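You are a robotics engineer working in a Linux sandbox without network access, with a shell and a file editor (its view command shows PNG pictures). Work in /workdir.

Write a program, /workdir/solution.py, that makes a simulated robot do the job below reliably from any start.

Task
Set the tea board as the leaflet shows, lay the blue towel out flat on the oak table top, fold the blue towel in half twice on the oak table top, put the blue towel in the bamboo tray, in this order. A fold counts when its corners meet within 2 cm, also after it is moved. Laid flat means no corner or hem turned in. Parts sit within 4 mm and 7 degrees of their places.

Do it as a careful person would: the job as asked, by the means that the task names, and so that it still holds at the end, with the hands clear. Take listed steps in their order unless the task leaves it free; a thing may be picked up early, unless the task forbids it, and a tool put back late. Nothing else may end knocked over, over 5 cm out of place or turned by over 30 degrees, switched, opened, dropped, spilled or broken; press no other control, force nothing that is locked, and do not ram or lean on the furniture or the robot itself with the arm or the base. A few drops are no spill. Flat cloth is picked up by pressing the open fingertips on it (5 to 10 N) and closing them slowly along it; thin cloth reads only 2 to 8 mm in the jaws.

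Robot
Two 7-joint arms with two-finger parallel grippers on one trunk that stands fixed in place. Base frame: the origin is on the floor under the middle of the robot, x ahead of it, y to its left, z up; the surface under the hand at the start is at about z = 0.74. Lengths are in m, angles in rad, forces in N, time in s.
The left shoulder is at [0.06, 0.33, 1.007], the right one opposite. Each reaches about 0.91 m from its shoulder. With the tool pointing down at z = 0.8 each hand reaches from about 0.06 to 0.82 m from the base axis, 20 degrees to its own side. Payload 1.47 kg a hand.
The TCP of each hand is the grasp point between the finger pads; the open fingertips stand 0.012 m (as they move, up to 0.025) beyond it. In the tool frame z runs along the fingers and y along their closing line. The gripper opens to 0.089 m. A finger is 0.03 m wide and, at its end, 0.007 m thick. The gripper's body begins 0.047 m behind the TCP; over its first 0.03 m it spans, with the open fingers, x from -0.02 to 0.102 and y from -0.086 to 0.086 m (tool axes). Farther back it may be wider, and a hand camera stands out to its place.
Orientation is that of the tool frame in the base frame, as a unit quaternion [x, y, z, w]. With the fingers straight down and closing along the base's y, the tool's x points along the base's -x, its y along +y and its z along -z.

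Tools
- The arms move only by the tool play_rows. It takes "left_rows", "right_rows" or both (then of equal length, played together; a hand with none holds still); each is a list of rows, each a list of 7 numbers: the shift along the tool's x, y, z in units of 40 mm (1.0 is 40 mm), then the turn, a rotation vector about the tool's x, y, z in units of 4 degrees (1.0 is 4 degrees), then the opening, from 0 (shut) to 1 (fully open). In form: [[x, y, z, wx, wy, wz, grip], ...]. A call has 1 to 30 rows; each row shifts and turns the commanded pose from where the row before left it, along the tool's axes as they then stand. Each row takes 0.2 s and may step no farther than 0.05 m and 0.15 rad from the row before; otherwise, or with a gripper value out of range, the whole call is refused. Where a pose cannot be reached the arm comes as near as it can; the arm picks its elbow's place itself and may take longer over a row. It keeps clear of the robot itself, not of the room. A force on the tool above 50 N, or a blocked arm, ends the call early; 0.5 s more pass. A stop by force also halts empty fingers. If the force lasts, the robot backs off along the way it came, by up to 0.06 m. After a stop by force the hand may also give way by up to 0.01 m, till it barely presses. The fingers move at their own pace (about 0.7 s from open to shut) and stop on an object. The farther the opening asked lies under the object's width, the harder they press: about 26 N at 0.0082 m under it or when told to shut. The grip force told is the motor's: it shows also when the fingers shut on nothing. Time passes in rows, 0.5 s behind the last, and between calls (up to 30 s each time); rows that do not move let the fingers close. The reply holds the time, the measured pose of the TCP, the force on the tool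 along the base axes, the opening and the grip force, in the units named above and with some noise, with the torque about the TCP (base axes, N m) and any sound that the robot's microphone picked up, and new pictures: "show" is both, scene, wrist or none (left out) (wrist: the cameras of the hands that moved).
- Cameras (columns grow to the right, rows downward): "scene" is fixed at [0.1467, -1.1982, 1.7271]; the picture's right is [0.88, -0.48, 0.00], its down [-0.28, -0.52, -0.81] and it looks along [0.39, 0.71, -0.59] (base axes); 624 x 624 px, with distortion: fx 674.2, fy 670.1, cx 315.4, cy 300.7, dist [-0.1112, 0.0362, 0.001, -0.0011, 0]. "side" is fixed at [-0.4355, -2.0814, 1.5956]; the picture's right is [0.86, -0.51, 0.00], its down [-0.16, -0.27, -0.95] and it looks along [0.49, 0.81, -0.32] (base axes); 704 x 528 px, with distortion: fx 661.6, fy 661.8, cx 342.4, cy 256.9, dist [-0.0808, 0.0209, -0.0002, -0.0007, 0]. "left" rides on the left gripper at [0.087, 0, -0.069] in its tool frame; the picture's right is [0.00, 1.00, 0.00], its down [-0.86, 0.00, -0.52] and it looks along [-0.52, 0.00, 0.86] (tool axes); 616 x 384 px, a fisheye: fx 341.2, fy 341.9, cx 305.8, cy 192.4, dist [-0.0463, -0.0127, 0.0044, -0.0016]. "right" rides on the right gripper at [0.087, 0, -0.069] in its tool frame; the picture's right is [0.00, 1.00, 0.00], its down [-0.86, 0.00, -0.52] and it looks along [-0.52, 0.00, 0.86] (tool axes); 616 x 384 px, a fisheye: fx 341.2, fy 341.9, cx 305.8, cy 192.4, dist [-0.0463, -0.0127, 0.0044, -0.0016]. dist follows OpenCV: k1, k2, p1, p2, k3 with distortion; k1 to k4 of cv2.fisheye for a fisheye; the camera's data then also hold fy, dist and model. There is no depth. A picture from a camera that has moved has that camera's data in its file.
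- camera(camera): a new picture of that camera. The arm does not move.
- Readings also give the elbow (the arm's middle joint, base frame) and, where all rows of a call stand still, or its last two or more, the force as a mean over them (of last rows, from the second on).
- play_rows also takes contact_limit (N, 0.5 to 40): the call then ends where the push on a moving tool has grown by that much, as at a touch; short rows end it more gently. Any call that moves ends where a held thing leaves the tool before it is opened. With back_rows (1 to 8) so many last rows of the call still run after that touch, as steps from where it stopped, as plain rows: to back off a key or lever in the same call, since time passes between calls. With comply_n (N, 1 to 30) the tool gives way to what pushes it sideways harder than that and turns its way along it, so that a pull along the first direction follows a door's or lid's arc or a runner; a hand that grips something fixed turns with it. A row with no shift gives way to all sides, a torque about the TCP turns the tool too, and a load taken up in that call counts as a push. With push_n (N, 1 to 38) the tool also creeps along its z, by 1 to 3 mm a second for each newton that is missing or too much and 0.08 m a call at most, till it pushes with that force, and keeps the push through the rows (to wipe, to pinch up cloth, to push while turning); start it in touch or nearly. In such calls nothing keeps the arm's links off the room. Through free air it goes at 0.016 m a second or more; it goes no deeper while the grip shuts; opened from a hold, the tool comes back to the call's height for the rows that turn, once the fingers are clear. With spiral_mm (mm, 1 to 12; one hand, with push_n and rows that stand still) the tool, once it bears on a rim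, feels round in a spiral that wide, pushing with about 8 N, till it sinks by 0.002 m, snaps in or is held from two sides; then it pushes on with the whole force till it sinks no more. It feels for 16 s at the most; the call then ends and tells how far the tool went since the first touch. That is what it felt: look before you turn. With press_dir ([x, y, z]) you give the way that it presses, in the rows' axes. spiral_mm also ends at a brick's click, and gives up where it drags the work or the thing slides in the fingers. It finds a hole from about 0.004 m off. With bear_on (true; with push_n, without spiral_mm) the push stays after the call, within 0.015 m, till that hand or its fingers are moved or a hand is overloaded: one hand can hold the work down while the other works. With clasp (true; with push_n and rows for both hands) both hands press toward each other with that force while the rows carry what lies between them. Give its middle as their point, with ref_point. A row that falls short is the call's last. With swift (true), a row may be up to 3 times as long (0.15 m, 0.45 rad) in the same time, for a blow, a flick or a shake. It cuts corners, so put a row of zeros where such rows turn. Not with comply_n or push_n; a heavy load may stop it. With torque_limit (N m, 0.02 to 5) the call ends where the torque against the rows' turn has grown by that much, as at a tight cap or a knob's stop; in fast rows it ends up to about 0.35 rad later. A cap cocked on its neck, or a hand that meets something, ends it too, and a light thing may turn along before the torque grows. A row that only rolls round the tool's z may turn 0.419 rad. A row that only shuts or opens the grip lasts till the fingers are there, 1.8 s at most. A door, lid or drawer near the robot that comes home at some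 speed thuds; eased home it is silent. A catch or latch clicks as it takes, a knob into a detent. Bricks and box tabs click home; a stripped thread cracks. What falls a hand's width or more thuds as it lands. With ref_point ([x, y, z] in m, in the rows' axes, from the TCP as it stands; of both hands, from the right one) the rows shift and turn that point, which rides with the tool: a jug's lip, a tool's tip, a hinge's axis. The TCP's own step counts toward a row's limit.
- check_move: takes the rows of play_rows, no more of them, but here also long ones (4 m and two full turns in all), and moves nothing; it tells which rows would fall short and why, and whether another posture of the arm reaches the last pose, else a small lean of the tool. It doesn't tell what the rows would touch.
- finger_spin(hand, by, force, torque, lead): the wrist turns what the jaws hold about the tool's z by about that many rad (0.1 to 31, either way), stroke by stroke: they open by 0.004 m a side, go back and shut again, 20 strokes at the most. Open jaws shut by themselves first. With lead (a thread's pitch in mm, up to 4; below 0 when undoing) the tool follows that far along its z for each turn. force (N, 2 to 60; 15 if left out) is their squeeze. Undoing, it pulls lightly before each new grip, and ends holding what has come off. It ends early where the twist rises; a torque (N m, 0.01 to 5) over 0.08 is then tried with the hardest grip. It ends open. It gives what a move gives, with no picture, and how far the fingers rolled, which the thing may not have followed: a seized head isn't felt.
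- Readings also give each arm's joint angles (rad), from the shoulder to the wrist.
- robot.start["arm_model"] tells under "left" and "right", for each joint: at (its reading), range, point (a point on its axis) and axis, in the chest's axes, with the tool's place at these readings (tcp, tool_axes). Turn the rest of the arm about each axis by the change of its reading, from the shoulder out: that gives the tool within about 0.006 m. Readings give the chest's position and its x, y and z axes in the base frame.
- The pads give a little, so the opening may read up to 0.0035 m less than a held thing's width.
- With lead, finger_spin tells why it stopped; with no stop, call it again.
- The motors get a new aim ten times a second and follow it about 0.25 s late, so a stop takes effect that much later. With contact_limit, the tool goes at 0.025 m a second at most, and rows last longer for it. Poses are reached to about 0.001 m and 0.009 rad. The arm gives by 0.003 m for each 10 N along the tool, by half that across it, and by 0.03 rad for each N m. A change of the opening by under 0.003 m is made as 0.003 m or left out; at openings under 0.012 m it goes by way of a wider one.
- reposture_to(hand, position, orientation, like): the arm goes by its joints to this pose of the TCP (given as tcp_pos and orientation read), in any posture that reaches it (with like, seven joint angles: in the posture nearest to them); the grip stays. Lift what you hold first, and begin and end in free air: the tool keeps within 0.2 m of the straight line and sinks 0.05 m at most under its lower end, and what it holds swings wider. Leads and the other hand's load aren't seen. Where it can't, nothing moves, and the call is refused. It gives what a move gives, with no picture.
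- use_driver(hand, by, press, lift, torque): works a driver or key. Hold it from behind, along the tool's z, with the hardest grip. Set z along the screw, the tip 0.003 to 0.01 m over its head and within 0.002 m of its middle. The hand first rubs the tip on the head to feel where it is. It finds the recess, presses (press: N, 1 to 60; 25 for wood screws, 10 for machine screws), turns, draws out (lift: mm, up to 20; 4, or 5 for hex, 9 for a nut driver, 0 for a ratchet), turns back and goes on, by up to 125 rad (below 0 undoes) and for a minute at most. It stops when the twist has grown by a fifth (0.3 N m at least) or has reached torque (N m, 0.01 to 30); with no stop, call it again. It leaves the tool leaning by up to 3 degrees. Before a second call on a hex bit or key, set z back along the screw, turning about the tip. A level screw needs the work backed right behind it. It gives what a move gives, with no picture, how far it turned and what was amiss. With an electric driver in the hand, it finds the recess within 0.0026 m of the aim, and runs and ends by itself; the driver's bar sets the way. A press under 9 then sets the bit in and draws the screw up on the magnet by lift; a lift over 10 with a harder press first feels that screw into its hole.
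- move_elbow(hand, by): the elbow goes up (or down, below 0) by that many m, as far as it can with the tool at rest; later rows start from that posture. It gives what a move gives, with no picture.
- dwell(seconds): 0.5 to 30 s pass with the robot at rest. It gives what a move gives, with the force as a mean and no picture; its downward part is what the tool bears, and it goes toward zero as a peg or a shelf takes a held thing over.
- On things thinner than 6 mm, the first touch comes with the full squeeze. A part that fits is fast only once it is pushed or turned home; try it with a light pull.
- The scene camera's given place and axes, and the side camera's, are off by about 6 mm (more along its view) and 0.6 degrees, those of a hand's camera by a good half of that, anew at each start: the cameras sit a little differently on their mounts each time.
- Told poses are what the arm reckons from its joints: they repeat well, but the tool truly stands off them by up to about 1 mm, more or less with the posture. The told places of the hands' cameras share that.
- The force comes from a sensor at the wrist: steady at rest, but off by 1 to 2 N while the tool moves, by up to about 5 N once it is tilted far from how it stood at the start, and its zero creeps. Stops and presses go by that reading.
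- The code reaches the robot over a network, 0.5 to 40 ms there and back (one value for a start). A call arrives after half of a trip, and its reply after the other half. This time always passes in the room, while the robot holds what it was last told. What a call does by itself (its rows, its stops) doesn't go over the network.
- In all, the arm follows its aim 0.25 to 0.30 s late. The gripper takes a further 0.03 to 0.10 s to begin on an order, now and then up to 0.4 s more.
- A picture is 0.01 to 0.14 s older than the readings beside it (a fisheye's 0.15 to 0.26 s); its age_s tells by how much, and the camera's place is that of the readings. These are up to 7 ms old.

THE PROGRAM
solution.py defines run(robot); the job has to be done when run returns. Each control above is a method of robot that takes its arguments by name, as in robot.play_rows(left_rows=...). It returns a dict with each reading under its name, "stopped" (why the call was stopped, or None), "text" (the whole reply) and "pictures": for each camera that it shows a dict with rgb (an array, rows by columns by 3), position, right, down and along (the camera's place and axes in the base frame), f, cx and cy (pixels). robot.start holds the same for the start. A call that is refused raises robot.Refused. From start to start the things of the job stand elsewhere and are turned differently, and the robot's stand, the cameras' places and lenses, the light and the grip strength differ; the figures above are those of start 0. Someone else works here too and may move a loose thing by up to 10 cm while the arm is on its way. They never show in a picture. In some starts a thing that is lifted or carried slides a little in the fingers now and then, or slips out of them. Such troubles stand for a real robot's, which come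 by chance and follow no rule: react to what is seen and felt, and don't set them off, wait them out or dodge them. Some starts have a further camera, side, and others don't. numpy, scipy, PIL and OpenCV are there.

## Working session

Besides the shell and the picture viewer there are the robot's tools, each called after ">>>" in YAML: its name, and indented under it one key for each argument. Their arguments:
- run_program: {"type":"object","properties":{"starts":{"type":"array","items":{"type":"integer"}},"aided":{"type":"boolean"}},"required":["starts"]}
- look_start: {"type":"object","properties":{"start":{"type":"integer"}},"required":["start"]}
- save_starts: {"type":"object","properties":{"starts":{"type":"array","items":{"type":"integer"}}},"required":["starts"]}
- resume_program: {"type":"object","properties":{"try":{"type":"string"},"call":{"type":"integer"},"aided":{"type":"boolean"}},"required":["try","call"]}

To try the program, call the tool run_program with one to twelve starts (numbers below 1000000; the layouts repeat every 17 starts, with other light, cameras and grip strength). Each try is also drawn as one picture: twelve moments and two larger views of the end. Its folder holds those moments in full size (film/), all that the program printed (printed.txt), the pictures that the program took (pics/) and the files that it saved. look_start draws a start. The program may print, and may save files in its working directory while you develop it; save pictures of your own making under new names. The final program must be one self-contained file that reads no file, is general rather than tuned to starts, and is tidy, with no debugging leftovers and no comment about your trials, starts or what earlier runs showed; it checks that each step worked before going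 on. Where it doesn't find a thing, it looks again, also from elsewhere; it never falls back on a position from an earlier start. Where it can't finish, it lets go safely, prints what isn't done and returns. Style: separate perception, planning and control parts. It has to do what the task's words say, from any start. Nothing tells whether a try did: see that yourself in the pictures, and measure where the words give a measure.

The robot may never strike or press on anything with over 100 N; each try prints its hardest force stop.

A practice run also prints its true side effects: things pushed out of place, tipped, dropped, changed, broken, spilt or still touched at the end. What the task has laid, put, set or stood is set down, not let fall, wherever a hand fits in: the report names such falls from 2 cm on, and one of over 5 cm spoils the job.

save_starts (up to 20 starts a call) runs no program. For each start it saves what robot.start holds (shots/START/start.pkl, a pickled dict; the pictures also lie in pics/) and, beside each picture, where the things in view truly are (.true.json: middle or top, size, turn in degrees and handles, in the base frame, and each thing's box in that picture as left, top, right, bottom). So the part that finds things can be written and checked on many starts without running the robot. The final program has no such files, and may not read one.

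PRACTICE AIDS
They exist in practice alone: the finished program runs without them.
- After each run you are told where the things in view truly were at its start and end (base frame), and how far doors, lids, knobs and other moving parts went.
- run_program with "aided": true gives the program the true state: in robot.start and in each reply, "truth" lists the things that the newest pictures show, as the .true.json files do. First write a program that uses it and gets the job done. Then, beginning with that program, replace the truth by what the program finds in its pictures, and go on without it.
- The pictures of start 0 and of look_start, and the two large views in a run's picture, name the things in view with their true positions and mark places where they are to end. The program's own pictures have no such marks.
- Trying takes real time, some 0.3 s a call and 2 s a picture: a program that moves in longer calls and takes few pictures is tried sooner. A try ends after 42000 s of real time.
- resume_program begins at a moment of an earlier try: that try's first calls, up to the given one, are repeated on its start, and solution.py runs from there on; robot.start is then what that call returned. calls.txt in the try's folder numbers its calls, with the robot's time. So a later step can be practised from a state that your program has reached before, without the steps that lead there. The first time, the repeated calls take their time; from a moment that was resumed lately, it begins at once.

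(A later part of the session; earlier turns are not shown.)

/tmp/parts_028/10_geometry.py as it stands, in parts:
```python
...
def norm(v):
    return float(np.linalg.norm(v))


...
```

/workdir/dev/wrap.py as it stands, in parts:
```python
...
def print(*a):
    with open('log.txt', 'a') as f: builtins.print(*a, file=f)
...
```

>>> run_program:
  starts: [2256,2274,2292,2310,2328,2346,2364,2382,2400,2419,2438,2457]
  aided: true

```text
start 2256: the program ran to its end; ended at 828 s after 435 calls; force stops 0; side effects: none; picture: runs/047_start2256/film.png
truly, at the start (base frame, m): tea board middle [0.546, -0.232, 0.748], turned -85.0 degrees; clay teapot middle [0.367, -0.371, 0.772], turned -85.0 degrees; tea infuser middle [0.277, -0.264, 0.759], turned -61.0 degrees; teapot lid middle [0.413, -0.258, 0.756], turned -92.0 degrees; tea cup middle [0.42, -0.047, 0.76], turned -101.0 degrees; tea cup middle [0.341, -0.461, 0.76], turned 178.0 degrees; tea cup middle [0.302, -0.091, 0.76], turned -178.0 degrees; tea cup middle [0.392, -0.158, 0.76], turned -36.0 degrees; blue towel middle [0.477, 0.09, 0.759], its own corners [[0.501, 0.146, 0.742], [0.5, 0.023, 0.741], [0.484, 0.109, 0.789], [0.485, 0.216, 0.741]], 27% lying open; oak table top top [0.565, 0.01, 0.74], turned -90.0 degrees; cloth tray top [0.38, 0.36, 0.745], turned -90.0 degrees; tea set leaflet middle [0.764, -0.211, 0.873], turned -94.0 degrees; bamboo tray middle [0.38, 0.36, 0.751], turned -90.0 degrees
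truly, at the end (base frame, m): tea board middle [0.546, -0.232, 0.748], turned -85.0 degrees; clay teapot middle [0.54, -0.165, 0.784], turned -85.0 degrees; tea infuser middle [0.541, -0.166, 0.799], turned -63.0 degrees; teapot lid middle [0.542, -0.166, 0.827], turned -93.0 degrees; tea cup middle [0.584, -0.25, 0.772], turned -101.0 degrees; tea cup middle [0.516, -0.323, 0.772], turned 178.0 degrees; tea cup middle [0.513, -0.257, 0.772], turned 161.0 degrees; tea cup middle [0.59, -0.317, 0.772], turned -36.0 degrees; blue towel middle [0.381, 0.358, 0.749], its own corners [[0.313, 0.291, 0.753], [0.316, 0.287, 0.746], [0.313, 0.287, 0.747], [0.314, 0.281, 0.752]], 26% lying open; oak table top top [0.565, 0.01, 0.74], turned -90.0 degrees; cloth tray top [0.38, 0.366, 0.745], turned -90.0 degrees; bamboo tray middle [0.38, 0.366, 0.751], turned -90.0 degrees

start 2274: the program ran to its end; ended at 801 s after 408 calls; force stops 0; side effects: none; picture: runs/047_start2274/film.png
truly, at the start (base frame, m): tea board middle [0.636, -0.327, 0.748], turned -90.0 degrees; clay teapot middle [0.44, -0.492, 0.772], turned 136.0 degrees; tea infuser middle [0.401, -0.34, 0.759], turned -84.0 degrees; teapot lid middle [0.501, -0.28, 0.756], turned -84.0 degrees; tea cup middle [0.411, -0.169, 0.76], turned 63.0 degrees; tea cup middle [0.561, -0.086, 0.76], turned 121.0 degrees; tea cup middle [0.364, -0.246, 0.76], turned -100.0 degrees; tea cup middle [0.489, -0.197, 0.76], turned -83.0 degrees; blue towel middle [0.542, 0.053, 0.757], its own corners [[0.578, 0.115, 0.745], [0.584, -0.014, 0.741], [0.414, -0.001, 0.741], [0.52, 0.179, 0.741]], 31% lying open; oak table top top [0.665, -0.04, 0.74], turned -90.0 degrees; cloth tray top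 [0.48, 0.31, 0.745], turned -90.0 degrees; bamboo tray middle [0.48, 0.31, 0.751], turned -90.0 degrees
truly, at the end (base frame, m): tea board middle [0.636, -0.327, 0.748], turned -90.0 degrees; clay teapot middle [0.636, -0.259, 0.784], turned -91.0 degrees; tea infuser middle [0.637, -0.259, 0.799], turned -85.0 degrees; teapot lid middle [0.637, -0.26, 0.827], turned -85.0 degrees; tea cup middle [0.6, -0.415, 0.772], turned 63.0 degrees; tea cup middle [0.672, -0.416, 0.772], turned 121.0 degrees; tea cup middle [0.599, -0.349, 0.772], turned -101.0 degrees; tea cup middle [0.671, -0.349, 0.772], turned -83.0 degrees; blue towel middle [0.47, -0.054, 0.754], its own corners [[0.611, -0.021, 0.755], [0.385, -0.156, 0.741], [0.517, -0.06, 0.755], [0.497, 0.006, 0.744]], 32% lying open; oak table top top [0.665, -0.04, 0.74], turned -90.0 degrees; cloth tray top [0.48, 0.31, 0.745], turned -90.0 degrees; bamboo tray middle [0.48, 0.31, 0.751], turned -90.0 degrees

start 2292: the program ran to its end; ended at 867 s after 450 calls; force stops 0; side effects: none; picture: runs/047_start2292/film.png
truly, at the start (base frame, m): tea board middle [0.543, -0.286, 0.748], turned -97.0 degrees; clay teapot middle [0.347, -0.382, 0.772], turned -90.0 degrees; tea infuser middle [0.476, -0.091, 0.759], turned 125.0 degrees; teapot lid middle [0.388, -0.274, 0.756], turned -62.0 degrees; tea cup middle [0.343, -0.135, 0.76], turned 107.0 degrees; tea cup middle [0.357, -0.026, 0.76], turned 153.0 degrees; tea cup middle [0.3, -0.286, 0.76], turned -10.0 degrees; tea cup middle [0.381, -0.467, 0.76], turned 6.0 degrees; blue towel middle [0.49, 0.079, 0.757], its own corners [[0.514, 0.137, 0.749], [0.532, 0.014, 0.741], [0.373, 0.009, 0.741], [0.468, 0.205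, 0.741]], 31% lying open; oak table top top [0.565, 0.01, 0.74], turned -90.0 degrees; cloth tray top [0.38, 0.36, 0.745], turned -90.0 degrees; bamboo tray middle [0.38, 0.36, 0.751], turned -90.0 degrees; tea set leaflet middle [0.762, -0.204, 0.873], turned -88.0 degrees
truly, at the end (base frame, m): tea board middle [0.543, -0.286, 0.748], turned -97.0 degrees; clay teapot middle [0.551, -0.219, 0.784], turned -93.0 degrees; tea infuser middle [0.551, -0.218, 0.799], turned 124.0 degrees; teapot lid middle [0.55, -0.218, 0.827], turned -63.0 degrees; tea cup middle [0.503, -0.304, 0.772], turned 107.0 degrees; tea cup middle [0.496, -0.369, 0.772], turned 171.0 degrees; tea cup middle [0.569, -0.378, 0.772], turned -10.0 degrees; tea cup middle [0.576, -0.313, 0.772], turned 5.0 degrees; blue towel middle [0.367, -0.041, 0.751], its own corners [[0.395, 0.117, 0.745], [0.391, -0.045, 0.741], [0.335, -0.205, 0.741], [0.389, 0.049, 0.744]], 33% lying open; oak table top top [0.565, 0.01, 0.74], turned -90.0 degrees; cloth tray top [0.38, 0.36, 0.745], turned -90.0 degrees; bamboo tray middle [0.38, 0.36, 0.751], turned -90.0 degrees

start 2310: the program ran to its end; ended at 792 s after 398 calls; force stops 0; side effects: none; picture: runs/047_start2310/film.png
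truly, at the start (base frame, m): tea board middle [0.592, -0.279, 0.748], turned -88.0 degrees; clay teapot middle [0.395, -0.436, 0.772], turned 129.0 degrees; tea infuser middle [0.325, -0.276, 0.759], turned 35.0 degrees; teapot lid middle [0.358, -0.023, 0.756], turned 6.0 degrees; tea cup middle [0.341, -0.115, 0.76], turned -56.0 degrees; tea cup middle [0.59, -0.079, 0.76], turned 81.0 degrees; tea cup middle [0.413, -0.254, 0.76], turned -78.0 degrees; tea cup middle [0.45, -0.08, 0.76], turned 1.0 degrees; blue towel middle [0.551, 0.09, 0.758], its own corners [[0.573, 0.152, 0.746], [0.592, 0.028, 0.741], [0.542, 0.055, 0.744], [0.515, 0.208, 0.741]], 27% lying open; oak table top top [0.615, 0.01, 0.74], turned -90.0 degrees; cloth tray top [0.43, 0.36, 0.745], turned -90.0 degrees; bamboo tray middle [0.43, 0.36, 0.751], turned -90.0 degrees
truly, at the end (base frame, m): tea board middle [0.59, -0.28, 0.748], turned -87.0 degrees; clay teapot middle [0.588, -0.212, 0.784], turned -93.0 degrees; tea infuser middle [0.59, -0.211, 0.799], turned 34.0 degrees; teapot lid middle [0.59, -0.211, 0.827], turned 6.0 degrees; tea cup middle [0.556, -0.304, 0.772], turned -62.0 degrees; tea cup middle [0.628, -0.3, 0.772], turned 81.0 degrees; tea cup middle [0.63, -0.367, 0.772], turned -75.0 degrees; tea cup middle [0.557, -0.369, 0.772], turned 2.0 degrees; blue towel middle [0.435, -0.046, 0.748], its own corners [[0.321, 0.046, 0.741], [0.51, 0.119, 0.741], [0.425, -0.059, 0.745], [0.383, -0.208, 0.741]], 67% lying open; oak table top top [0.615, 0.01, 0.74], turned -90.0 degrees; cloth tray top [0.43, 0.36, 0.745], turned -90.0 degrees; bamboo tray middle [0.43, 0.36, 0.751], turned -90.0 degrees

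start 2328: the program ran to its end; ended at 759 s after 381 calls; force stops 0; side effects: none; picture: runs/047_start2328/film.png
truly, at the start (base frame, m): tea board middle [0.601, -0.299, 0.748], turned -91.0 degrees; clay teapot middle [0.429, -0.442, 0.772], turned -179.0 degrees; tea infuser middle [0.359, -0.297, 0.759], turned -109.0 degrees; teapot lid middle [0.455, -0.211, 0.756], turned 17.0 degrees; tea cup middle [0.366, -0.148, 0.76], turned -59.0 degrees; tea cup middle [0.488, -0.098, 0.76], turned -105.0 degrees; tea cup middle [0.454, -0.314, 0.76], turned -105.0 degrees; tea cup middle [0.351, 0.048, 0.76], turned -32.0 degrees; blue towel middle [0.533, 0.026, 0.759], its own corners [[0.552, 0.078, 0.741], [0.563, -0.041, 0.741], [0.552, -0.003, 0.798], [0.514, 0.154, 0.741]], 24% lying open; oak table top top [0.615, -0.04, 0.74], turned -90.0 degrees; cloth tray top [0.43, 0.31, 0.745], turned -90.0 degrees; tea set leaflet middle [0.814, -0.295, 0.873], turned -94.0 degrees; bamboo tray middle [0.43, 0.31, 0.751], turned -90.0 degrees
truly, at the end (base frame, m): tea board middle [0.601, -0.299, 0.748], turned -91.0 degrees; clay teapot middle [0.602, -0.231, 0.784], turned -91.0 degrees; tea infuser middle [0.602, -0.231, 0.799], turned -111.0 degrees; teapot lid middle [0.602, -0.231, 0.827], turned 17.0 degrees; tea cup middle [0.566, -0.321, 0.772], turned -58.0 degrees; tea cup middle [0.637, -0.388, 0.772], turned -105.0 degrees; tea cup middle [0.637, -0.322, 0.772], turned -105.0 degrees; tea cup middle [0.564, -0.387, 0.772], turned -32.0 degrees; blue towel middle [0.427, 0.309, 0.749], its own corners [[0.356, 0.237, 0.753], [0.359, 0.24, 0.754], [0.356, 0.243, 0.75], [0.357, 0.242, 0.751]], 27% lying open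; oak table top top [0.615, -0.04, 0.74], turned -90.0 degrees; cloth tray top [0.43, 0.31, 0.745], turned -90.0 degrees; bamboo tray middle [0.43, 0.31, 0.751], turned -90.0 degrees

start 2346: the program ran to its end; ended at 715 s after 354 calls; force stops 0; side effects: none; picture: runs/047_start2346/film.png
truly, at the start (base frame, m): tea board middle [0.66, -0.407, 0.748], turned -89.0 degrees; clay teapot middle [0.502, -0.495, 0.772], turned 179.0 degrees; tea infuser middle [0.403, -0.421, 0.759], turned -100.0 degrees; teapot lid middle [0.495, -0.362, 0.756], turned -91.0 degrees; tea cup middle [0.496, -0.182, 0.76], turned 107.0 degrees; tea cup middle [0.408, -0.296, 0.76], turned 3.0 degrees; tea cup middle [0.609, -0.19, 0.76], turned 135.0 degrees; tea cup middle [0.499, -0.28, 0.76], turned -60.0 degrees; blue towel middle [0.584, -0.027, 0.759], its own corners [[0.627, 0.016, 0.748], [0.61, -0.097, 0.741], [0.575, -0.031, 0.787], [0.605, 0.104, 0.741]], 29% lying open; oak table top top [0.665, -0.09, 0.74], turned -90.0 degrees; cloth tray top [0.48, 0.26, 0.745], turned -90.0 degrees; bamboo tray middle [0.48, 0.26, 0.751], turned -90.0 degrees
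truly, at the end (base frame, m): tea board middle [0.66, -0.408, 0.748], turned -89.0 degrees; clay teapot middle [0.659, -0.339, 0.784], turned -90.0 degrees; tea infuser middle [0.66, -0.338, 0.799], turned -96.0 degrees; teapot lid middle [0.66, -0.337, 0.827], turned -92.0 degrees; tea cup middle [0.625, -0.431, 0.772], turned 106.0 degrees; tea cup middle [0.624, -0.495, 0.772], turned 3.0 degrees; tea cup middle [0.696, -0.43, 0.772], turned 135.0 degrees; tea cup middle [0.696, -0.496, 0.772], turned -57.0 degrees; blue towel middle [0.464, -0.021, 0.743], its own corners [[0.332, -0.157, 0.741], [0.356, 0.093, 0.766], [0.61, 0.118, 0.754], [0.601, -0.172, 0.743]], 89% lying open; oak table top top [0.665, -0.09, 0.74], turned -90.0 degrees; cloth tray top [0.48, 0.259, 0.745], turned -90.0 degrees; bamboo tray middle [0.48, 0.259, 0.751], turned -90.0 degrees

start 2364: the program ran to its end; ended at 816 s after 407 calls; force stops 0; side effects: none; picture: runs/047_start2364/film.png
truly, at the start (base frame, m): tea board middle [0.586, -0.259, 0.748], turned -88.0 degrees; clay teapot middle [0.46, -0.466, 0.772], turned 97.0 degrees; tea infuser middle [0.346, -0.331, 0.759], turned -95.0 degrees; teapot lid middle [0.444, -0.339, 0.756], turned -156.0 degrees; tea cup middle [0.362, -0.011, 0.76], turned 138.0 degrees; tea cup middle [0.393, -0.112, 0.76], turned -116.0 degrees; tea cup middle [0.362, -0.211, 0.76], turned 48.0 degrees; tea cup middle [0.447, -0.191, 0.76], turned -73.0 degrees; blue towel middle [0.537, 0.049, 0.759], its own corners [[0.562, 0.103, 0.744], [0.569, -0.014, 0.741], [0.537, 0.038, 0.794], [0.508, 0.179, 0.741]], 26% lying open; oak table top top [0.615, -0.04, 0.74], turned -90.0 degrees; cloth tray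 top [0.43, 0.31, 0.745], turned -90.0 degrees; bamboo tray middle [0.43, 0.31, 0.751], turned -90.0 degrees
truly, at the end (base frame, m): tea board middle [0.585, -0.26, 0.748], turned -89.0 degrees; clay teapot middle [0.584, -0.193, 0.784], turned -88.0 degrees; tea infuser middle [0.585, -0.194, 0.799], turned -94.0 degrees; teapot lid middle [0.585, -0.193, 0.827], turned -156.0 degrees; tea cup middle [0.55, -0.284, 0.772], turned 119.0 degrees; tea cup middle [0.551, -0.349, 0.772], turned -115.0 degrees; tea cup middle [0.622, -0.282, 0.772], turned 48.0 degrees; tea cup middle [0.624, -0.348, 0.772], turned -73.0 degrees; blue towel middle [0.454, 0.033, 0.743], its own corners [[0.302, 0.173, 0.746], [0.309, -0.111, 0.749], [0.602, -0.113, 0.751], [0.583, 0.156, 0.762]], 95% lying open; oak table top top [0.615, -0.04, 0.74], turned -90.0 degrees; cloth tray top [0.43, 0.31, 0.745], turned -90.0 degrees; bamboo tray middle [0.43, 0.31, 0.751], turned -90.0 degrees

start 2382: the program ran to its end; ended at 812 s after 409 calls; force stops 0; side effects: none; picture: runs/047_start2382/film.png
truly, at the start (base frame, m): tea board middle [0.482, -0.299, 0.748], turned -89.0 degrees; clay teapot middle [0.297, -0.469, 0.772], turned -54.0 degrees; tea infuser middle [0.273, -0.253, 0.759], turned -122.0 degrees; teapot lid middle [0.305, -0.344, 0.756], turned -88.0 degrees; tea cup middle [0.198, -0.107, 0.76], turned -62.0 degrees; tea cup middle [0.443, -0.119, 0.76], turned 63.0 degrees; tea cup middle [0.278, -0.062, 0.76], turned 103.0 degrees; tea cup middle [0.342, -0.154, 0.76], turned -90.0 degrees; blue towel middle [0.38, 0.051, 0.759], its own corners [[0.415, 0.106, 0.749], [0.419, -0.016, 0.741], [0.364, -0.002, 0.757],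 [0.368, 0.187, 0.741]], 29% lying open; oak table top top [0.515, -0.04, 0.74], turned -90.0 degrees; cloth tray top [0.33, 0.31, 0.745], turned -90.0 degrees; bamboo tray middle [0.33, 0.31, 0.751], turned -90.0 degrees; tea set leaflet middle [0.707, -0.315, 0.873], turned -94.0 degrees
truly, at the end (base frame, m): tea board middle [0.482, -0.299, 0.748], turned -89.0 degrees; clay teapot middle [0.48, -0.23, 0.784], turned -88.0 degrees; tea infuser middle [0.481, -0.23, 0.799], turned -125.0 degrees; teapot lid middle [0.481, -0.23, 0.827], turned -88.0 degrees; tea cup middle [0.447, -0.322, 0.772], turned -92.0 degrees; tea cup middle [0.52, -0.386, 0.772], turned 62.0 degrees; tea cup middle [0.447, -0.387, 0.772], turned 103.0 degrees; tea cup middle [0.519, -0.32, 0.772], turned -90.0 degrees; blue towel middle [0.345, 0.009, 0.741], its own corners [[0.484, -0.145, 0.741], [0.193, -0.131, 0.741], [0.209, 0.164, 0.741], [0.485, 0.137, 0.741]], 99% lying open; oak table top top [0.515, -0.04, 0.74], turned -90.0 degrees; cloth tray top [0.33, 0.31, 0.745], turned -90.0 degrees; bamboo tray middle [0.33, 0.31, 0.751], turned -90.0 degrees; tea set leaflet middle [0.711, -0.316, 0.873], turned -95.0 degrees

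start 2400: the program ran to its end; ended at 711 s after 382 calls; force stops 0; side effects: none; picture: runs/047_start2400/film.png
truly, at the start (base frame, m): tea board middle [0.496, -0.085, 0.748], turned -96.0 degrees; clay teapot middle [0.285, -0.304, 0.772], turned 166.0 degrees; tea infuser middle [0.239, -0.102, 0.759], turned -87.0 degrees; teapot lid middle [0.353, -0.17, 0.756], turned -90.0 degrees; tea cup middle [0.267, 0.137, 0.76], turned 170.0 degrees; tea cup middle [0.346, 0.078, 0.76], turned -9.0 degrees; tea cup middle [0.355, -0.008, 0.76], turned -114.0 degrees; tea cup middle [0.318, -0.087, 0.76], turned 75.0 degrees; blue towel middle [0.343, 0.173, 0.758], its own corners [[0.382, 0.219, 0.743], [0.368, 0.099, 0.741], [0.351, 0.193, 0.782], [0.334, 0.307, 0.741]], 24% lying open; oak table top top [0.515, 0.11, 0.74], turned -90.0 degrees; cloth tray top [0.33, 0.46, 0.745], turned -90.0 degrees; tea set leaflet middle [0.703, -0.134, 0.873], turned -90.0 degrees; bamboo tray middle [0.33, 0.46, 0.751], turned -90.0 degrees
truly, at the end (base frame, m): tea board middle [0.496, -0.085, 0.748], turned -96.0 degrees; clay teapot middle [0.502, -0.017, 0.784], turned -97.0 degrees; tea infuser middle [0.502, -0.016, 0.799], turned -84.0 degrees; teapot lid middle [0.502, -0.017, 0.827], turned -90.0 degrees; tea cup middle [0.451, -0.168, 0.772], turned 85.0 degrees; tea cup middle [0.459, -0.104, 0.772], turned 95.0 degrees; tea cup middle [0.53, -0.11, 0.772], turned -114.0 degrees; tea cup middle [0.523, -0.176, 0.772], turned 76.0 degrees; blue towel middle [0.33, 0.458, 0.749], its own corners [[0.262, 0.391, 0.746], [0.261, 0.388, 0.752], [0.261, 0.383, 0.753], [0.266, 0.39, 0.754]], 26% lying open; oak table top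 top [0.515, 0.11, 0.74], turned -90.0 degrees; cloth tray top [0.33, 0.46, 0.745], turned -90.0 degrees; bamboo tray middle [0.33, 0.46, 0.751], turned -90.0 degrees; tea set leaflet middle [0.703, -0.134, 0.873], turned -90.0 degrees

start 2419: the program ran to its end; ended at 678 s after 351 calls; force stops 0; side effects: none; picture: runs/047_start2419/film.png
truly, at the start (base frame, m): tea board middle [0.508, -0.208, 0.748], turned -89.0 degrees; clay teapot middle [0.331, -0.415, 0.772], turned -112.0 degrees; tea infuser middle [0.248, -0.252, 0.759], turned -52.0 degrees; teapot lid middle [0.305, -0.147, 0.756], turned 81.0 degrees; tea cup middle [0.213, -0.045, 0.76], turned 28.0 degrees; tea cup middle [0.328, -0.036, 0.76], turned -83.0 degrees; tea cup middle [0.35, -0.261, 0.76], turned -89.0 degrees; tea cup middle [0.427, -0.02, 0.76], turned -134.0 degrees; blue towel middle [0.429, 0.145, 0.757], its own corners [[0.466, 0.195, 0.745], [0.459, 0.072, 0.741], [0.281, 0.133, 0.741], [0.445, 0.275, 0.741]], 34% lying open; oak table top top [0.515, 0.06, 0.74], turned -90.0 degrees; cloth tray top [0.33, 0.41, 0.745], turned -90.0 degrees; bamboo tray middle [0.33, 0.41, 0.751], turned -90.0 degrees; tea set leaflet middle [0.714, -0.14, 0.873], turned -89.0 degrees
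truly, at the end (base frame, m): tea board middle [0.508, -0.208, 0.748], turned -89.0 degrees; clay teapot middle [0.507, -0.14, 0.784], turned -90.0 degrees; tea infuser middle [0.508, -0.14, 0.799], turned -53.0 degrees; teapot lid middle [0.508, -0.141, 0.827], turned 81.0 degrees; tea cup middle [0.473, -0.231, 0.772], turned 4.0 degrees; tea cup middle [0.473, -0.297, 0.772], turned -83.0 degrees; tea cup middle [0.545, -0.296, 0.772], turned -89.0 degrees; tea cup middle [0.544, -0.231, 0.772], turned -155.0 degrees; blue towel middle [0.329, 0.408, 0.75], its own corners [[0.258, 0.339, 0.746], [0.26, 0.341, 0.748], [0.262, 0.332, 0.756], [0.264, 0.343, 0.756]], 26% lying open; oak table top top [0.515, 0.06, 0.74], turned -90.0 degrees; cloth tray top [0.33, 0.41, 0.745], turned -90.0 degrees; bamboo tray middle [0.33, 0.41, 0.751], turned -90.0 degrees

start 2438: the program ran to its end; ended at 743 s after 391 calls; force stops 0; side effects: none; picture: runs/047_start2438/film.png
truly, at the start (base frame, m): tea board middle [0.548, -0.185, 0.748], turned 84.0 degrees; clay teapot middle [0.433, -0.428, 0.772], turned -95.0 degrees; tea infuser middle [0.282, -0.295, 0.759], turned -90.0 degrees; teapot lid middle [0.404, -0.273, 0.756], turned -83.0 degrees; tea cup middle [0.297, -0.121, 0.76], turned 78.0 degrees; tea cup middle [0.393, -0.167, 0.76], turned -152.0 degrees; tea cup middle [0.397, -0.062, 0.76], turned 172.0 degrees; tea cup middle [0.299, -0.034, 0.76], turned -117.0 degrees; blue towel middle [0.482, 0.111, 0.76], its own corners [[0.505, 0.163, 0.748], [0.51, 0.045, 0.741], [0.487, 0.119, 0.788], [0.483, 0.234, 0.741]], 24% lying open; oak table top top [0.565, 0.01, 0.74], turned -90.0 degrees; cloth tray top [0.38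, 0.36, 0.745], turned -90.0 degrees; bamboo tray middle [0.38, 0.36, 0.751], turned -90.0 degrees; tea set leaflet middle [0.766, -0.234, 0.873], turned -90.0 degrees
truly, at the end (base frame, m): tea board middle [0.548, -0.185, 0.748], turned 84.0 degrees; clay teapot middle [0.541, -0.252, 0.784], turned 88.0 degrees; tea infuser middle [0.54, -0.252, 0.799], turned -92.0 degrees; teapot lid middle [0.541, -0.252, 0.827], turned -85.0 degrees; tea cup middle [0.522, -0.094, 0.772], turned 79.0 degrees; tea cup middle [0.586, -0.167, 0.772], turned -152.0 degrees; tea cup middle [0.594, -0.102, 0.772], turned 172.0 degrees; tea cup middle [0.514, -0.159, 0.772], turned -117.0 degrees; blue towel middle [0.381, 0.097, 0.743], its own corners [[0.522, -0.044, 0.748], [0.518, 0.237, 0.756], [0.255, 0.247, 0.742], [0.238, -0.042, 0.756]], 93% lying open; oak table top top [0.565, 0.01, 0.74], turned -90.0 degrees; cloth tray top [0.38, 0.364, 0.745], turned -90.0 degrees; bamboo tray middle [0.38, 0.364, 0.751], turned -90.0 degrees

start 2457: the program ran to its end; ended at 700 s after 351 calls; force stops 0; side effects: none; picture: runs/047_start2457/film.png
truly, at the start (base frame, m): tea board middle [0.527, -0.21, 0.748], turned 91.0 degrees; clay teapot middle [0.302, -0.382, 0.772], turned -122.0 degrees; tea infuser middle [0.276, -0.227, 0.759], turned -69.0 degrees; teapot lid middle [0.371, -0.246, 0.756], turned 93.0 degrees; tea cup middle [0.48, 0.006, 0.76], turned 49.0 degrees; tea cup middle [0.397, -0.083, 0.76], turned -171.0 degrees; tea cup middle [0.317, 0.069, 0.76], turned -101.0 degrees; tea cup middle [0.318, -0.096, 0.76], turned 136.0 degrees; blue towel middle [0.421, 0.157, 0.758], its own corners [[0.467, 0.205,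 0.741], [0.452, 0.084, 0.741], [0.404, 0.15, 0.781], [0.41, 0.29, 0.741]], 28% lying open; oak table top top [0.565, 0.06, 0.74], turned -90.0 degrees; cloth tray top [0.38, 0.41, 0.745], turned -90.0 degrees; bamboo tray middle [0.38, 0.41, 0.751], turned -90.0 degrees; tea set leaflet middle [0.743, -0.181, 0.873], turned -93.0 degrees
truly, at the end (base frame, m): tea board middle [0.527, -0.21, 0.748], turned 91.0 degrees; clay teapot middle [0.529, -0.278, 0.784], turned 90.0 degrees; tea infuser middle [0.53, -0.278, 0.799], turned -66.0 degrees; teapot lid middle [0.531, -0.278, 0.827], turned 93.0 degrees; tea cup middle [0.563, -0.121, 0.772], turned 48.0 degrees; tea cup middle [0.562, -0.187, 0.772], turned -171.0 degrees; tea cup middle [0.491, -0.122, 0.772], turned -101.0 degrees; tea cup middle [0.491, -0.188, 0.772], turned 137.0 degrees; blue towel middle [0.53, 0.111, 0.742], its own corners [[0.681, 0.249, 0.753], [0.66, -0.037, 0.741], [0.376, -0.032, 0.741], [0.399, 0.243, 0.741]], 94% lying open; oak table top top [0.565, 0.06, 0.74], turned -90.0 degrees; cloth tray top [0.38, 0.413, 0.745], turned -90.0 degrees; bamboo tray middle [0.38, 0.413, 0.751], turned -90.0 degrees
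```

```bash
cd /workdir; for d in runs/047_start*; do echo "== $d"; grep -E "^(RESULT|SPREAD|FOLD|STOWED|PROBE|DONE|FAILED|Trace)|scoop|nip |no probe" $d/log.txt | grep -v "SNAP\|come_to_scoop True" | sed -E 's/ open [0-9.]+ top.*//; s/clay|pot //; s/z0\.[0-9]+ //g' | cut -c1-130; done
```

```text
== runs/047_start2256
RESULT 1.2 t0 yaw0 | ser 2.4 t0 | lid 3.0 t0 | cup 1.3 t0 | cup 1.7 t0 | cup 1.4 t0 | cup 0.5 t0 real 613.4285869598389
SPREAD call 226
FOLD1 True 7.3 call 243 misfit 9.2
    scoop True {'left': 0.0027} call 249
PROBE 2 [0.3263, -0.0155] 0.795 3.70/3.6 4.30/3.6 3.80/5.3 3.60/5.1 3.40/5.0 D 13.9
FOLD2 True 13.9 call 270 misfit 6.6
    nip True {'left': 0.0043} call 275
PROBE 3 [0.3051, 0.2856] 0.774 8.40/3.9 9.10/4.6 9.00/3.8 8.80/3.7 8.40/5.1 D 11.5
STOWED True 11.5 call 296 misfit 4.7
DONE real 3514.961398124695
SPREAD call 362
FOLD1 True 9.0 call 379 misfit 8.1
    scoop True {'left': 0.0027} call 386
PROBE 2 [0.327, -0.0105] 0.77 3.40/4.6 4.50/4.7 4.00/5.3 4.00/5.2 3.50/5.0 D 13.5
FOLD2 True 13.5 call 407 misfit 4.0
    nip True {'left': 0.0049} call 412
PROBE 3 [0.3121, 0.29] 0.794 8.20/4.4 9.40/6.2 9.30/4.0 9.10/4.3 8.60/6.4 D 10.1
STOWED True 10.1 call 433 misfit 4.2
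DONE real 5900.081238269806
== runs/047_start2274
RESULT 0.5 t0 yaw0 | ser 1.1 t0 | lid 1.8 t0 | cup 1.1 t0 | cup 0.4 t0 | cup 0.8 t0 | cup 1.5 t0 real 610.3885085582733
FAILED Unfinished('time')
== runs/047_start2292
RESULT 1.0 t0 yaw4 | ser 0.3 t0 | lid 1.3 t0 | cup 1.1 t0 | cup 0.9 t0 | cup 1.1 t0 | cup 0.5 t0 real 730.3892350196838
SPREAD call 168
FOLD1 True 32.0 call 185 misfit 7.7
    scoop True {'left': 0.0024} call 192
PROBE 2 [0.3328, -0.0149] 0.805 3.10/5.9 4.10/5.0 3.70/4.9 3.70/3.7 3.60/4.9 D 18.1
FOLD2 True 18.1 call 215 misfit 2.2
    nip False {'left': 0.0099} call 220
    nip True {'left': 0.0051} call 232
PROBE 3 [0.3099, 0.2812] 0.823 8.20/6.0 8.80/5.1 8.10/4.0 7.70/4.6 7.40/4.7 D 28.1
STOWED True 28.1 call 271 misfit 10.4
DONE real 2750.985401391983
SPREAD call 348
FOLD1 True 30.2 call 377 misfit 11.3
    scoop True {'left': 0.0024} call 383
PROBE 2 [0.3254, -0.0222] 0.796 3.60/5.6 3.40/4.8 3.00/4.4 3.00/4.7 2.60/4.7 D 32.0
FOLD2 True 32.0 call 404 misfit 7.7
    nip False {'left': 0.0068} call 409
    nip False {'left': 0.0071} call 420
    nip False {'left': 0.002} call 430
STOWED False 46.5 call 435 misfit 7.7
FAILED Unfinished('time')
== runs/047_start2310
RESULT 1.6 t0 yaw-6 | ser 3.6 t0 | lid 3.6 t0 | cup 1.2 t0 | cup 0.7 t0 | cup 1.0 t0 | cup 2.2 t0 real 681.7732589244843
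SPREAD call 183
FOLD1 True 5.1 call 203 misfit 5.1
    scoop True {'left': 0.0029} call 210
PROBE 2 [0.3669, -0.0161] 0.763 3.10/4.3 3.70/4.3 2.70/5.0 1.80/5.2 1.40/5.3 D 24.4
FOLD2 True 24.4 call 233 misfit 5.6
    nip True {'left': 0.0043} call 238
PROBE 3 [0.3631, 0.2897] 0.802 7.30/5.4 8.70/3.6 8.50/5.2 8.30/5.4 8.40/3.5 D 13.6
STOWED True 13.6 call 259 misfit 4.9
DONE real 2841.3434245586395
FAILED Unfinished('time')
== runs/047_start2328
RESULT 0.5 t0 yaw0 | ser 0.5 t0 | lid 0.5 t0 | cup 1.8 t0 | cup 1.3 t0 | cup 0.1 t0 | cup 1.0 t0 real 645.5298516750336
SPREAD call 152
FOLD1 True 7.5 call 169 misfit 6.3
    scoop True {'left': 0.0027} call 175
PROBE 2 [0.3737, -0.0629] 0.767 3.10/4.2 4.10/5.2 3.60/4.0 3.40/5.2 3.50/3.7 D 14.0
FOLD2 True 14.0 call 196 misfit 3.4
    nip True {'left': 0.0043} call 201
PROBE 3 [0.3586, 0.2374] 0.796 7.80/5.5 9.10/4.9 8.80/4.7 8.70/4.6 8.40/4.9 D 8.3
STOWED True 8.3 call 222 misfit 3.3
DONE real 2571.747994661331
SPREAD call 310
FOLD1 True 2.4 call 327 misfit 6.6
    scoop True {'left': 0.0092} call 333
PROBE 2 [0.3734, -0.0638] 0.777 3.20/5.2 3.90/4.9 3.70/4.0 3.30/5.7 3.10/5.6 D 16.2
FOLD2 True 16.2 call 355 misfit 4.7
    nip True {'left': 0.0049} call 360
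PROBE 3 [0.3571, 0.2398] 0.791 7.90/5.7 8.90/5.2 9.10/5.2 8.50/5.1 8.30/4.9 D 6.7
STOWED True 6.7 call 380 misfit 3.7
DONE real 5680.711482286453
== runs/047_start2346
RESULT 0.5 t0 yaw0 | ser 1.9 t0 | lid 2.8 t0 | cup 1.0 t0 | cup 2.9 t0 | cup 0.8 t0 | cup 2.0 t0 real 737.0904734134674
SPREAD call 164
FOLD1 True 11.4 call 193 misfit 6.6
    scoop True {'left': 0.0029} call 199
PROBE 2 [0.4267, -0.1259] 0.797 3.10/4.7 3.30/4.4 2.80/5.5 2.20/4.6 1.50/4.5 D 23.2
FOLD2 True 23.2 call 221 misfit 4.0
    nip True {'left': 0.0055} call 226
PROBE 3 [0.4111, 0.1745] 0.806 8.20/5.2 8.70/4.6 8.20/4.5 7.90/4.6 7.60/4.9 D 12.7
STOWED True 12.7 call 247 misfit 3.8
DONE real 2921.6278114318848
FAILED Unfinished('time')
== runs/047_start2364
RESULT 0.6 t0 yaw0 | ser 2.0 t0 | lid 1.5 t0 | cup 0.5 t0 | cup 2.3 t0 | cup 1.4 t0 | cup 1.6 t0 real 639.181304693222
SPREAD call 170
FOLD1 False 277.1 call 194 misfit 129.3
FAILED Unfinished('time')
== runs/047_start2382
RESULT 1.0 t0 yaw0 | ser 0.5 t0 | lid 0.5 t0 | cup 1.0 t0 | cup 1.4 t0 | cup 1.6 t0 | cup 0.9 t0 real 648.0498116016388
FAILED Unfinished('time')
== runs/047_start2400
RESULT 1.2 t0 yaw0 | ser 1.5 t0 | lid 1.2 t0 | cup 1.8 t0 | cup 1.6 t0 | cup 1.2 t0 | cup 1.3 t0 real 677.3024389743805
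SPREAD call 308
FOLD1 True 14.8 call 325 misfit 11.7
    scoop True {'left': 0.0029} call 331
PROBE 2 [0.2957, 0.0782] 0.819 2.70/4.7 3.40/4.9 2.80/5.0 2.60/5.1 2.10/4.7 D 17.2
FOLD2 True 17.2 call 352 misfit 6.9
    nip True {'left': 0.0044} call 357
PROBE 3 [0.2594, 0.3839] 0.802 7.60/4.4 8.60/5.7 8.30/4.9 8.10/3.4 7.80/5.2 D 10.7
STOWED True 10.7 call 381 misfit 3.1
DONE real 4673.844670057297
== runs/047_start2419
RESULT 0.5 t0 yaw0 | ser 1.3 t0 | lid 1.9 t0 | cup 1.0 t0 | cup 0.6 t0 | cup 1.0 t0 | cup 1.4 t0 real 641.0498633384705
SPREAD call 279
FOLD1 True 11.6 call 296 misfit 6.3
    scoop True {'left': 0.0024} call 302
PROBE 2 [0.2999, 0.029] 0.812 3.40/5.6 4.10/5.2 3.60/5.3 3.30/4.6 2.70/4.6 D 14.5
FOLD2 True 14.5 call 323 misfit 4.6
    nip True {'left': 0.0044} call 328
PROBE 3 [0.2624, 0.3334] 0.834 8.30/3.8 9.50/4.1 9.00/4.1 8.50/5.1 8.20/5.2 D 12.8
STOWED True 12.8 call 349 misfit 5.3
DONE real 4858.875510215759
== runs/047_start2438
RESULT 1.1 t0 yaw4 | ser 1.4 t0 | lid 1.1 t0 | cup 1.6 t0 | cup 0.8 t0 | cup 1.8 t0 | cup 0.2 t0 real 690.0264506340027
SPREAD call 203
FOLD1 True 10.1 call 220 misfit 9.4
    scoop True {'left': 0.0029} call 226
PROBE 2 [0.3236, -0.0179] 0.789 3.30/5.0 3.70/4.5 2.80/4.7 2.20/5.2 1.50/5.1 D 23.7
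FOLD2 True 23.7 call 247 misfit 4.4
    nip True {'left': 0.0043} call 252
PROBE 3 [0.3162, 0.2814] 0.871 8.10/4.5 8.90/6.0 8.60/4.8 8.70/5.2 8.40/4.4 D 13.2
STOWED True 13.2 call 291 misfit 4.7
DONE real 3555.4299397468567
FAILED Unfinished('time')
== runs/047_start2457
RESULT 0.9 t0 yaw0 | ser 1.9 t0 | lid 2.8 t0 | cup 1.3 t0 | cup 1.0 t0 | cup 2.0 t0 | cup 0.8 t0 real 652.9986736774445
SPREAD call 165
FOLD1 True 7.1 call 182 misfit 4.4
    scoop True {'left': 0.0112} call 188
FOLD2 False 155.5 call 196 misfit inf
SPREAD call 271
FOLD1 False 279.1 call 283 misfit 135.7
FAILED Unfinished('time')
```

```bash
cd /workdir; cat > dev/stk.py <<'EOF'
"""own corners relative to the frame corner (u along x-ish side, v along y-ish side), before and after pats"""
import sys, glob, re, json, numpy as np
for run in sys.argv[1:]:
  for f in sorted(glob.glob(f'/workdir/runs/{run}_start*/log.txt')):
    L = open(f).read().split('\n')
    for i, l in enumerate(L):
        if l.startswith('CORNER'):
            parts = re.findall(r'\[\[.*?\]\]', l); F = np.array(json.loads(parts[0])); C0 = np.array(json.loads(parts[1]))
            c = np.array(json.loads(re.search(r'\[[^\[\]]*\]', l).group(0)))
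            pr = [x for x in L[i:i + 8] if x.startswith('PROBE')]
            if not pr: continue
            C1 = np.array(json.loads(pr[0][pr[0].index('[['):]))
            k = np.argmin(np.linalg.norm(F - c, axis=1)); e = [F[k - 1] - c, F[(k + 1) % 4] - c]; e.sort(key=lambda v: -abs(v[0])); n = [np.linalg.norm(v) for v in e]
            S = np.sort(np.linalg.norm(np.roll(F, 1, 0) - F, axis=1))
            def show(C):
                D = 1000 * np.linalg.norm(C[:, None] - C, axis=-1).max()
                return 'D%4.1f ' % D + ' '.join('(%3.0f %3.0f %2.0f)' % (1000 * (p[:2] - c) @ e[0] / n[0], 1000 * (p[:2] - c) @ e[1] / n[1], 1000 * (p[2] - .74)) for p in C)
            h = [float(x.split('/')[0]) for x in pr[0].split() if '/' in x]
            print(f[-12:-8], l.split()[1], 'w%3.0f l%3.0f' % (1000 * n[0], 1000 * n[1]), show(C0), '|', show(C1), '|', ' '.join('%.1f' % (x - 5 * (l.split()[1] == '3')) for x in h))
EOF
python3 dev/stk.py 047
```

```text
2256 2 w145 l154 D15.7 (  5   9  1) ( -1  10  2) (  1  -0 13) ( -1   6 12) | D13.9 (  5   9  1) ( -1  10  1) ( -0  -2  8) ( -3   6  9) | 3.7 4.3 3.8 3.6 3.4
2256 3 w146 l152 D11.6 (  4   6  6) ( -0   4  7) ( -0  -1 15) ( -1   8 16) | D11.5 (  5   6  6) (  1   5  7) (  1  -1 15) ( -1   9 15) | 3.4 4.1 4.0 3.8 3.4
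2256 2 w147 l150 D16.2 ( -0   3 10) (  4   6  1) ( -3   8  1) (  1  -5  8) | D13.5 (  1   3  7) (  5   5  1) ( -2   7  1) (  0  -5  4) | 3.4 4.5 4.0 4.0 3.5
2256 3 w148 l145 D10.2 ( -0   1 14) (  4  -2  6) ( -0  -3  7) (  1  -9 12) | D10.1 (  1   1 13) (  4  -3  6) (  1  -3  7) (  2  -9 12) | 3.2 4.4 4.3 4.1 3.6
2292 2 w145 l149 D19.0 ( -1   1  1) ( -3  16  2) (  2  -0 11) ( -2   4 12) | D18.1 ( -1   1  1) ( -2  17  2) ( -1  -0  8) ( -3   5  8) | 3.1 4.1 3.7 3.7 3.6
2292 3 w146 l158 D29.3 (  0  -2  6) ( -1  10  7) (  5  -1 18) ( -2  25 17) | D28.1 (  1  -2  6) (  0  10  7) (  5  -1 17) ( -2  24 16) | 3.2 3.8 3.1 2.7 2.4
2292 2 w146 l155 D32.2 ( -1  13  1) (  2   3  1) ( -0  10 12) ( 30   6  1) | D32.0 ( -1  12  1) (  2  -1  1) ( -1  10  8) ( 30   6  1) | 3.6 3.4 3.0 3.0 2.6
2310 2 w149 l151 D23.9 ( 10  -1 14) (  5  16  1) (  2  15  2) (  6  -4 14) | D24.4 (  9  -4 10) (  6  16  1) (  3  15  2) (  6  -7  9) | 3.1 3.7 2.7 1.8 1.4
2310 3 w147 l149 D13.9 (  4  -1 19) (  3   3  6) (  1   1  7) (  2  -4 18) | D13.6 (  4  -1 18) (  4   3  6) (  2   1  7) (  3  -5 17) | 2.3 3.7 3.5 3.3 3.4
2328 2 w145 l148 D13.7 (  2   7  1) ( -1  11  2) ( -1  -0  9) (  1  -0 10) | D14.0 (  3   5  1) ( -0  10  2) (  0  -1  8) (  2  -2  9) | 3.1 4.1 3.6 3.4 3.5
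2328 3 w147 l151 D 8.2 ( -2   4  6) ( -2   6  8) ( -2  -0 12) (  0   4 14) | D 8.3 ( -1   4  6) ( -2   5  7) ( -1  -0 12) (  1   3 14) | 2.8 4.1 3.8 3.7 3.4
2328 2 w143 l149 D16.4 ( -2  -3 10) (  2  -0 14) ( -2  12  7) ( -0  13  8) | D16.2 ( -2  -4  8) ( -0  -1 11) ( -2  11  5) ( -1  12  7) | 3.2 3.9 3.7 3.3 3.1
2328 3 w144 l150 D 7.3 ( -1  -3 14) (  1   0 15) ( -2   3 10) ( -1   2 12) | D 6.7 ( -1  -3 13) (  2   0 14) ( -1   3 10) ( -0   2 11) | 2.9 3.9 4.1 3.5 3.3
2346 2 w146 l152 D21.4 (  5  17  1) ( -1  21  1) (  2  -0  4) (  0   7 10) | D23.2 (  5  17  1) ( -1  21  2) (  2  -2  2) (  0   5  7) | 3.1 3.3 2.8 2.2 1.5
2346 3 w149 l151 D13.6 (  1  10  6) ( -2  13  7) (  2   1 14) (  1  10 16) | D12.7 (  3   9  6) (  0  12  7) (  4   0 12) (  2   9 15) | 3.2 3.7 3.2 2.9 2.6
2400 2 w143 l154 D19.7 (  1  19  3) ( -0  16  8) (  0   1 11) (  9   8  9) | D17.2 (  1  17  1) ( -1  15  6) ( -2   1  7) (  5   7  7) | 2.7 3.4 2.8 2.6 2.1
2400 3 w145 l151 D11.3 (  2   7  6) (  1   4 12) (  2  -1 14) (  7   5 14) | D10.7 (  3   7  6) (  2   4 12) (  2  -1 13) (  7   6 14) | 2.6 3.6 3.3 3.1 2.8
2419 2 w147 l152 D15.0 (  0   7  1) (  4  11  3) (  5  -1 12) (  9  13 10) | D14.5 (  0   7  1) (  3  11  3) (  4  -1 11) (  6  11 10) | 3.4 4.1 3.6 3.3 2.7
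2419 3 w143 l153 D13.6 ( -5   6  6) ( -3   8  8) ( -1  -1 17) (  1   9 17) | D12.8 ( -4   6  6) ( -2   8  8) ( -0  -1 16) (  2  10 16) | 3.3 4.5 4.0 3.5 3.2
2438 2 w147 l152 D23.3 (  9  -3  8) (  6  19  1) ( -1  15  1) (  3  -0 10) | D23.7 (  9  -5  6) (  6  18  1) ( -2  14  1) (  3  -3  7) | 3.3 3.7 2.8 2.2 1.5
2438 3 w145 l152 D14.8 (  2   1 19) (  1   8  6) ( -4   4  7) ( -0   1 19) | D13.2 (  3   1 18) (  2   6  6) ( -3   4  7) ( -0  -0 17) | 3.1 3.9 3.6 3.7 3.4
```

```bash
cd /workdir; cat > dev/seq.py <<'EOF'
"""per-start action sequences"""
import sys, glob, re
for run in sys.argv[1:]:
  for f in sorted(glob.glob(f'/workdir/runs/{run}_start*/log.txt')):
    out = []
    for l in open(f):
        if l.startswith('LAY'): out.append({'plan_one_hand_spread': '1', 'plan_two_hand_spread': '2', 'plan_peel': 'P', 'plan_unfold': 'U'}[l.split()[2]] + 'o' * ('OVER' in l))
        elif l.startswith('  TAKE False'): out[-1] += 'x'
        elif l.startswith('    hang False'): out[-1] += '!'
        elif l.startswith('    smooth_hem'): out.append('h')
        elif l.startswith('    smooth'): out.append('s')
        elif l.startswith('LOOK'):
            g = re.search(r'gaps \[(.*?)\]', l); a = float(re.search(r'area (\S+)', l).group(1))
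            t = '%d' % (100 * a) + ('/%d' % max(map(int, g.group(1).split())) if g and a > .8 else '')
            if out: out[-1] += ':' + t
            else: out.append(t)
        elif l.startswith(('SPREAD', 'FOLD', 'STOWED')): out.append('[' + (l.split()[0][0] + l.split()[0][-1] + ' ' + ' '.join(l.split()[1:3]) if l[1] != 'P' else 'FLAT') + ']')
        elif l.startswith('DONE'): out.append('<%d>\n     ' % float(l.split()[-1]))
    print(f[-12:-8], ' '.join(out))
EOF
python3 dev/seq.py 047
```

```text
2256 26 2:72 2:94/5 h:97/6 2:97/8 h:100/8 2:98/8 2:99/7 [FLAT]:53 [F1 True 7.3]:26 [F2 True 13.9]:26 [SD True 11.5] <3514>
     :26 U:28:28 2:87/31 2:100/8 s:101/5 [FLAT]:53 [F1 True 9.0]:26 [F2 True 13.5]:25 [SD True 10.1] <5900>
     
2274 30 2:87/7 2:86/8 2:92/7 2:98/12 h:100/13 s:100/11 2o:99/14 s:98/12 2:101/9 2:98/7 2:99/11 2o:96/7 2:100/14 h:102/15 2:96/9 2:99/10 h:101/17 2o!:53 1
2292 30 2:90/26 2:99/6 [FLAT]:51 [F1 True 32.0]:25 [F2 True 18.1]:25:26 [SD True 28.1] <2750>
     :26 U:51:51 2:83/13 2:99/5 2:99/4 [FLAT]:97/6x:52 [F1 True 30.2]:26 [F2 True 32.0]:26:26:26 [SD False 46.5] U
2310 26 2:92/31 2:98/7 2:101/7 [FLAT]:52 [F1 True 5.1]:26 [F2 True 24.4]:25 [SD True 13.6] <2841>
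     :25 U:56:56 2:81 2:97/12 2:93/12x 2:98/13 h:99/25 s:96/20 2o!:60 1
2328 22 2:64 2:99/7 [FLAT]:52 [F1 True 7.5]:26 [F2 True 14.0]:26 [SD True 8.3] <2571>
     :26 U:52:52 2:71 2:97/20 2:97/6 h:99/5 [FLAT]:52 [F1 True 2.4]:26 [F2 True 16.2]:25 [SD True 6.7] <5680>
     
2346 28 2:76 2:97/7 [FLAT]:96/7x:52 [F1 True 11.4]:26 [F2 True 23.2]:26 [SD True 12.7] <2921>
     :26 U:38:38 2:44 2:47 2:95/31 s:96/31 s:98/28 2
2364 27 2:85/30 2:97/14 h:98/16 s:99/7 [FLAT]:94/9x:91/13x [F1 False 277.1] U:44 2:65 2:92/36 2:92/36 2o:94/17 h:97/13 h:95/14 s:98/16 s:95/12 2:95/10 h:98/12 s:99/13 s:100/14 2!:98/13 h:98/15 s:99/15 s:97/11 2
2382 28 2:89/45 2:98/14 s:99/13 2:99/14 h:101/14 s:101/13 2:99/14 s:100/13 2o:97/17 h:97/16 h:98/16 s:98/9 h:97/9 h:96/13 s:97/8 2:97/18 h:98/17 h:99/20 2o:100/16 s:100/12 2:98/12 h:100/13 s:101/12 2:97/12 h:98/12 h
2400 24 2:45 2:64 2:96/7 h:96/5 h:95/5 h:96/14 h:96/8 h:96/7 h:97/16 2:98/9 s:100/9 s:100/4 [FLAT]:53 [F1 True 14.8]:26 [F2 True 17.2]:26 [SD True 10.7] <4673>
     
2419 33 2:92/22 2!:50 2:52 1:64 2:73 2:94/15 h:95/12 h:95/12 s:97/6 2:99/8 s:99/4 [FLAT]:51 [F1 True 11.6]:26 [F2 True 14.5]:26 [SD True 12.8] <4858>
     
2438 22 2:32 2:44 2:99/7 2:99/7 [FLAT]:52 [F1 True 10.1]:26 [F2 True 23.7]:25 [SD True 13.2] <3555>
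     :26 U:49:48 2:86/37 2:96/22 h:98/19 2o:98/6 2
2457 27 2:50 2:98/9 s:100/3 [FLAT]:52 [F1 True 7.1]:31 [F2 False 155.5] U:42 2:43 2:67 2:98/2 [FLAT]:94/6x [F1 False 279.1] U:45 2:54 2:97/13 s:96/13 h
```

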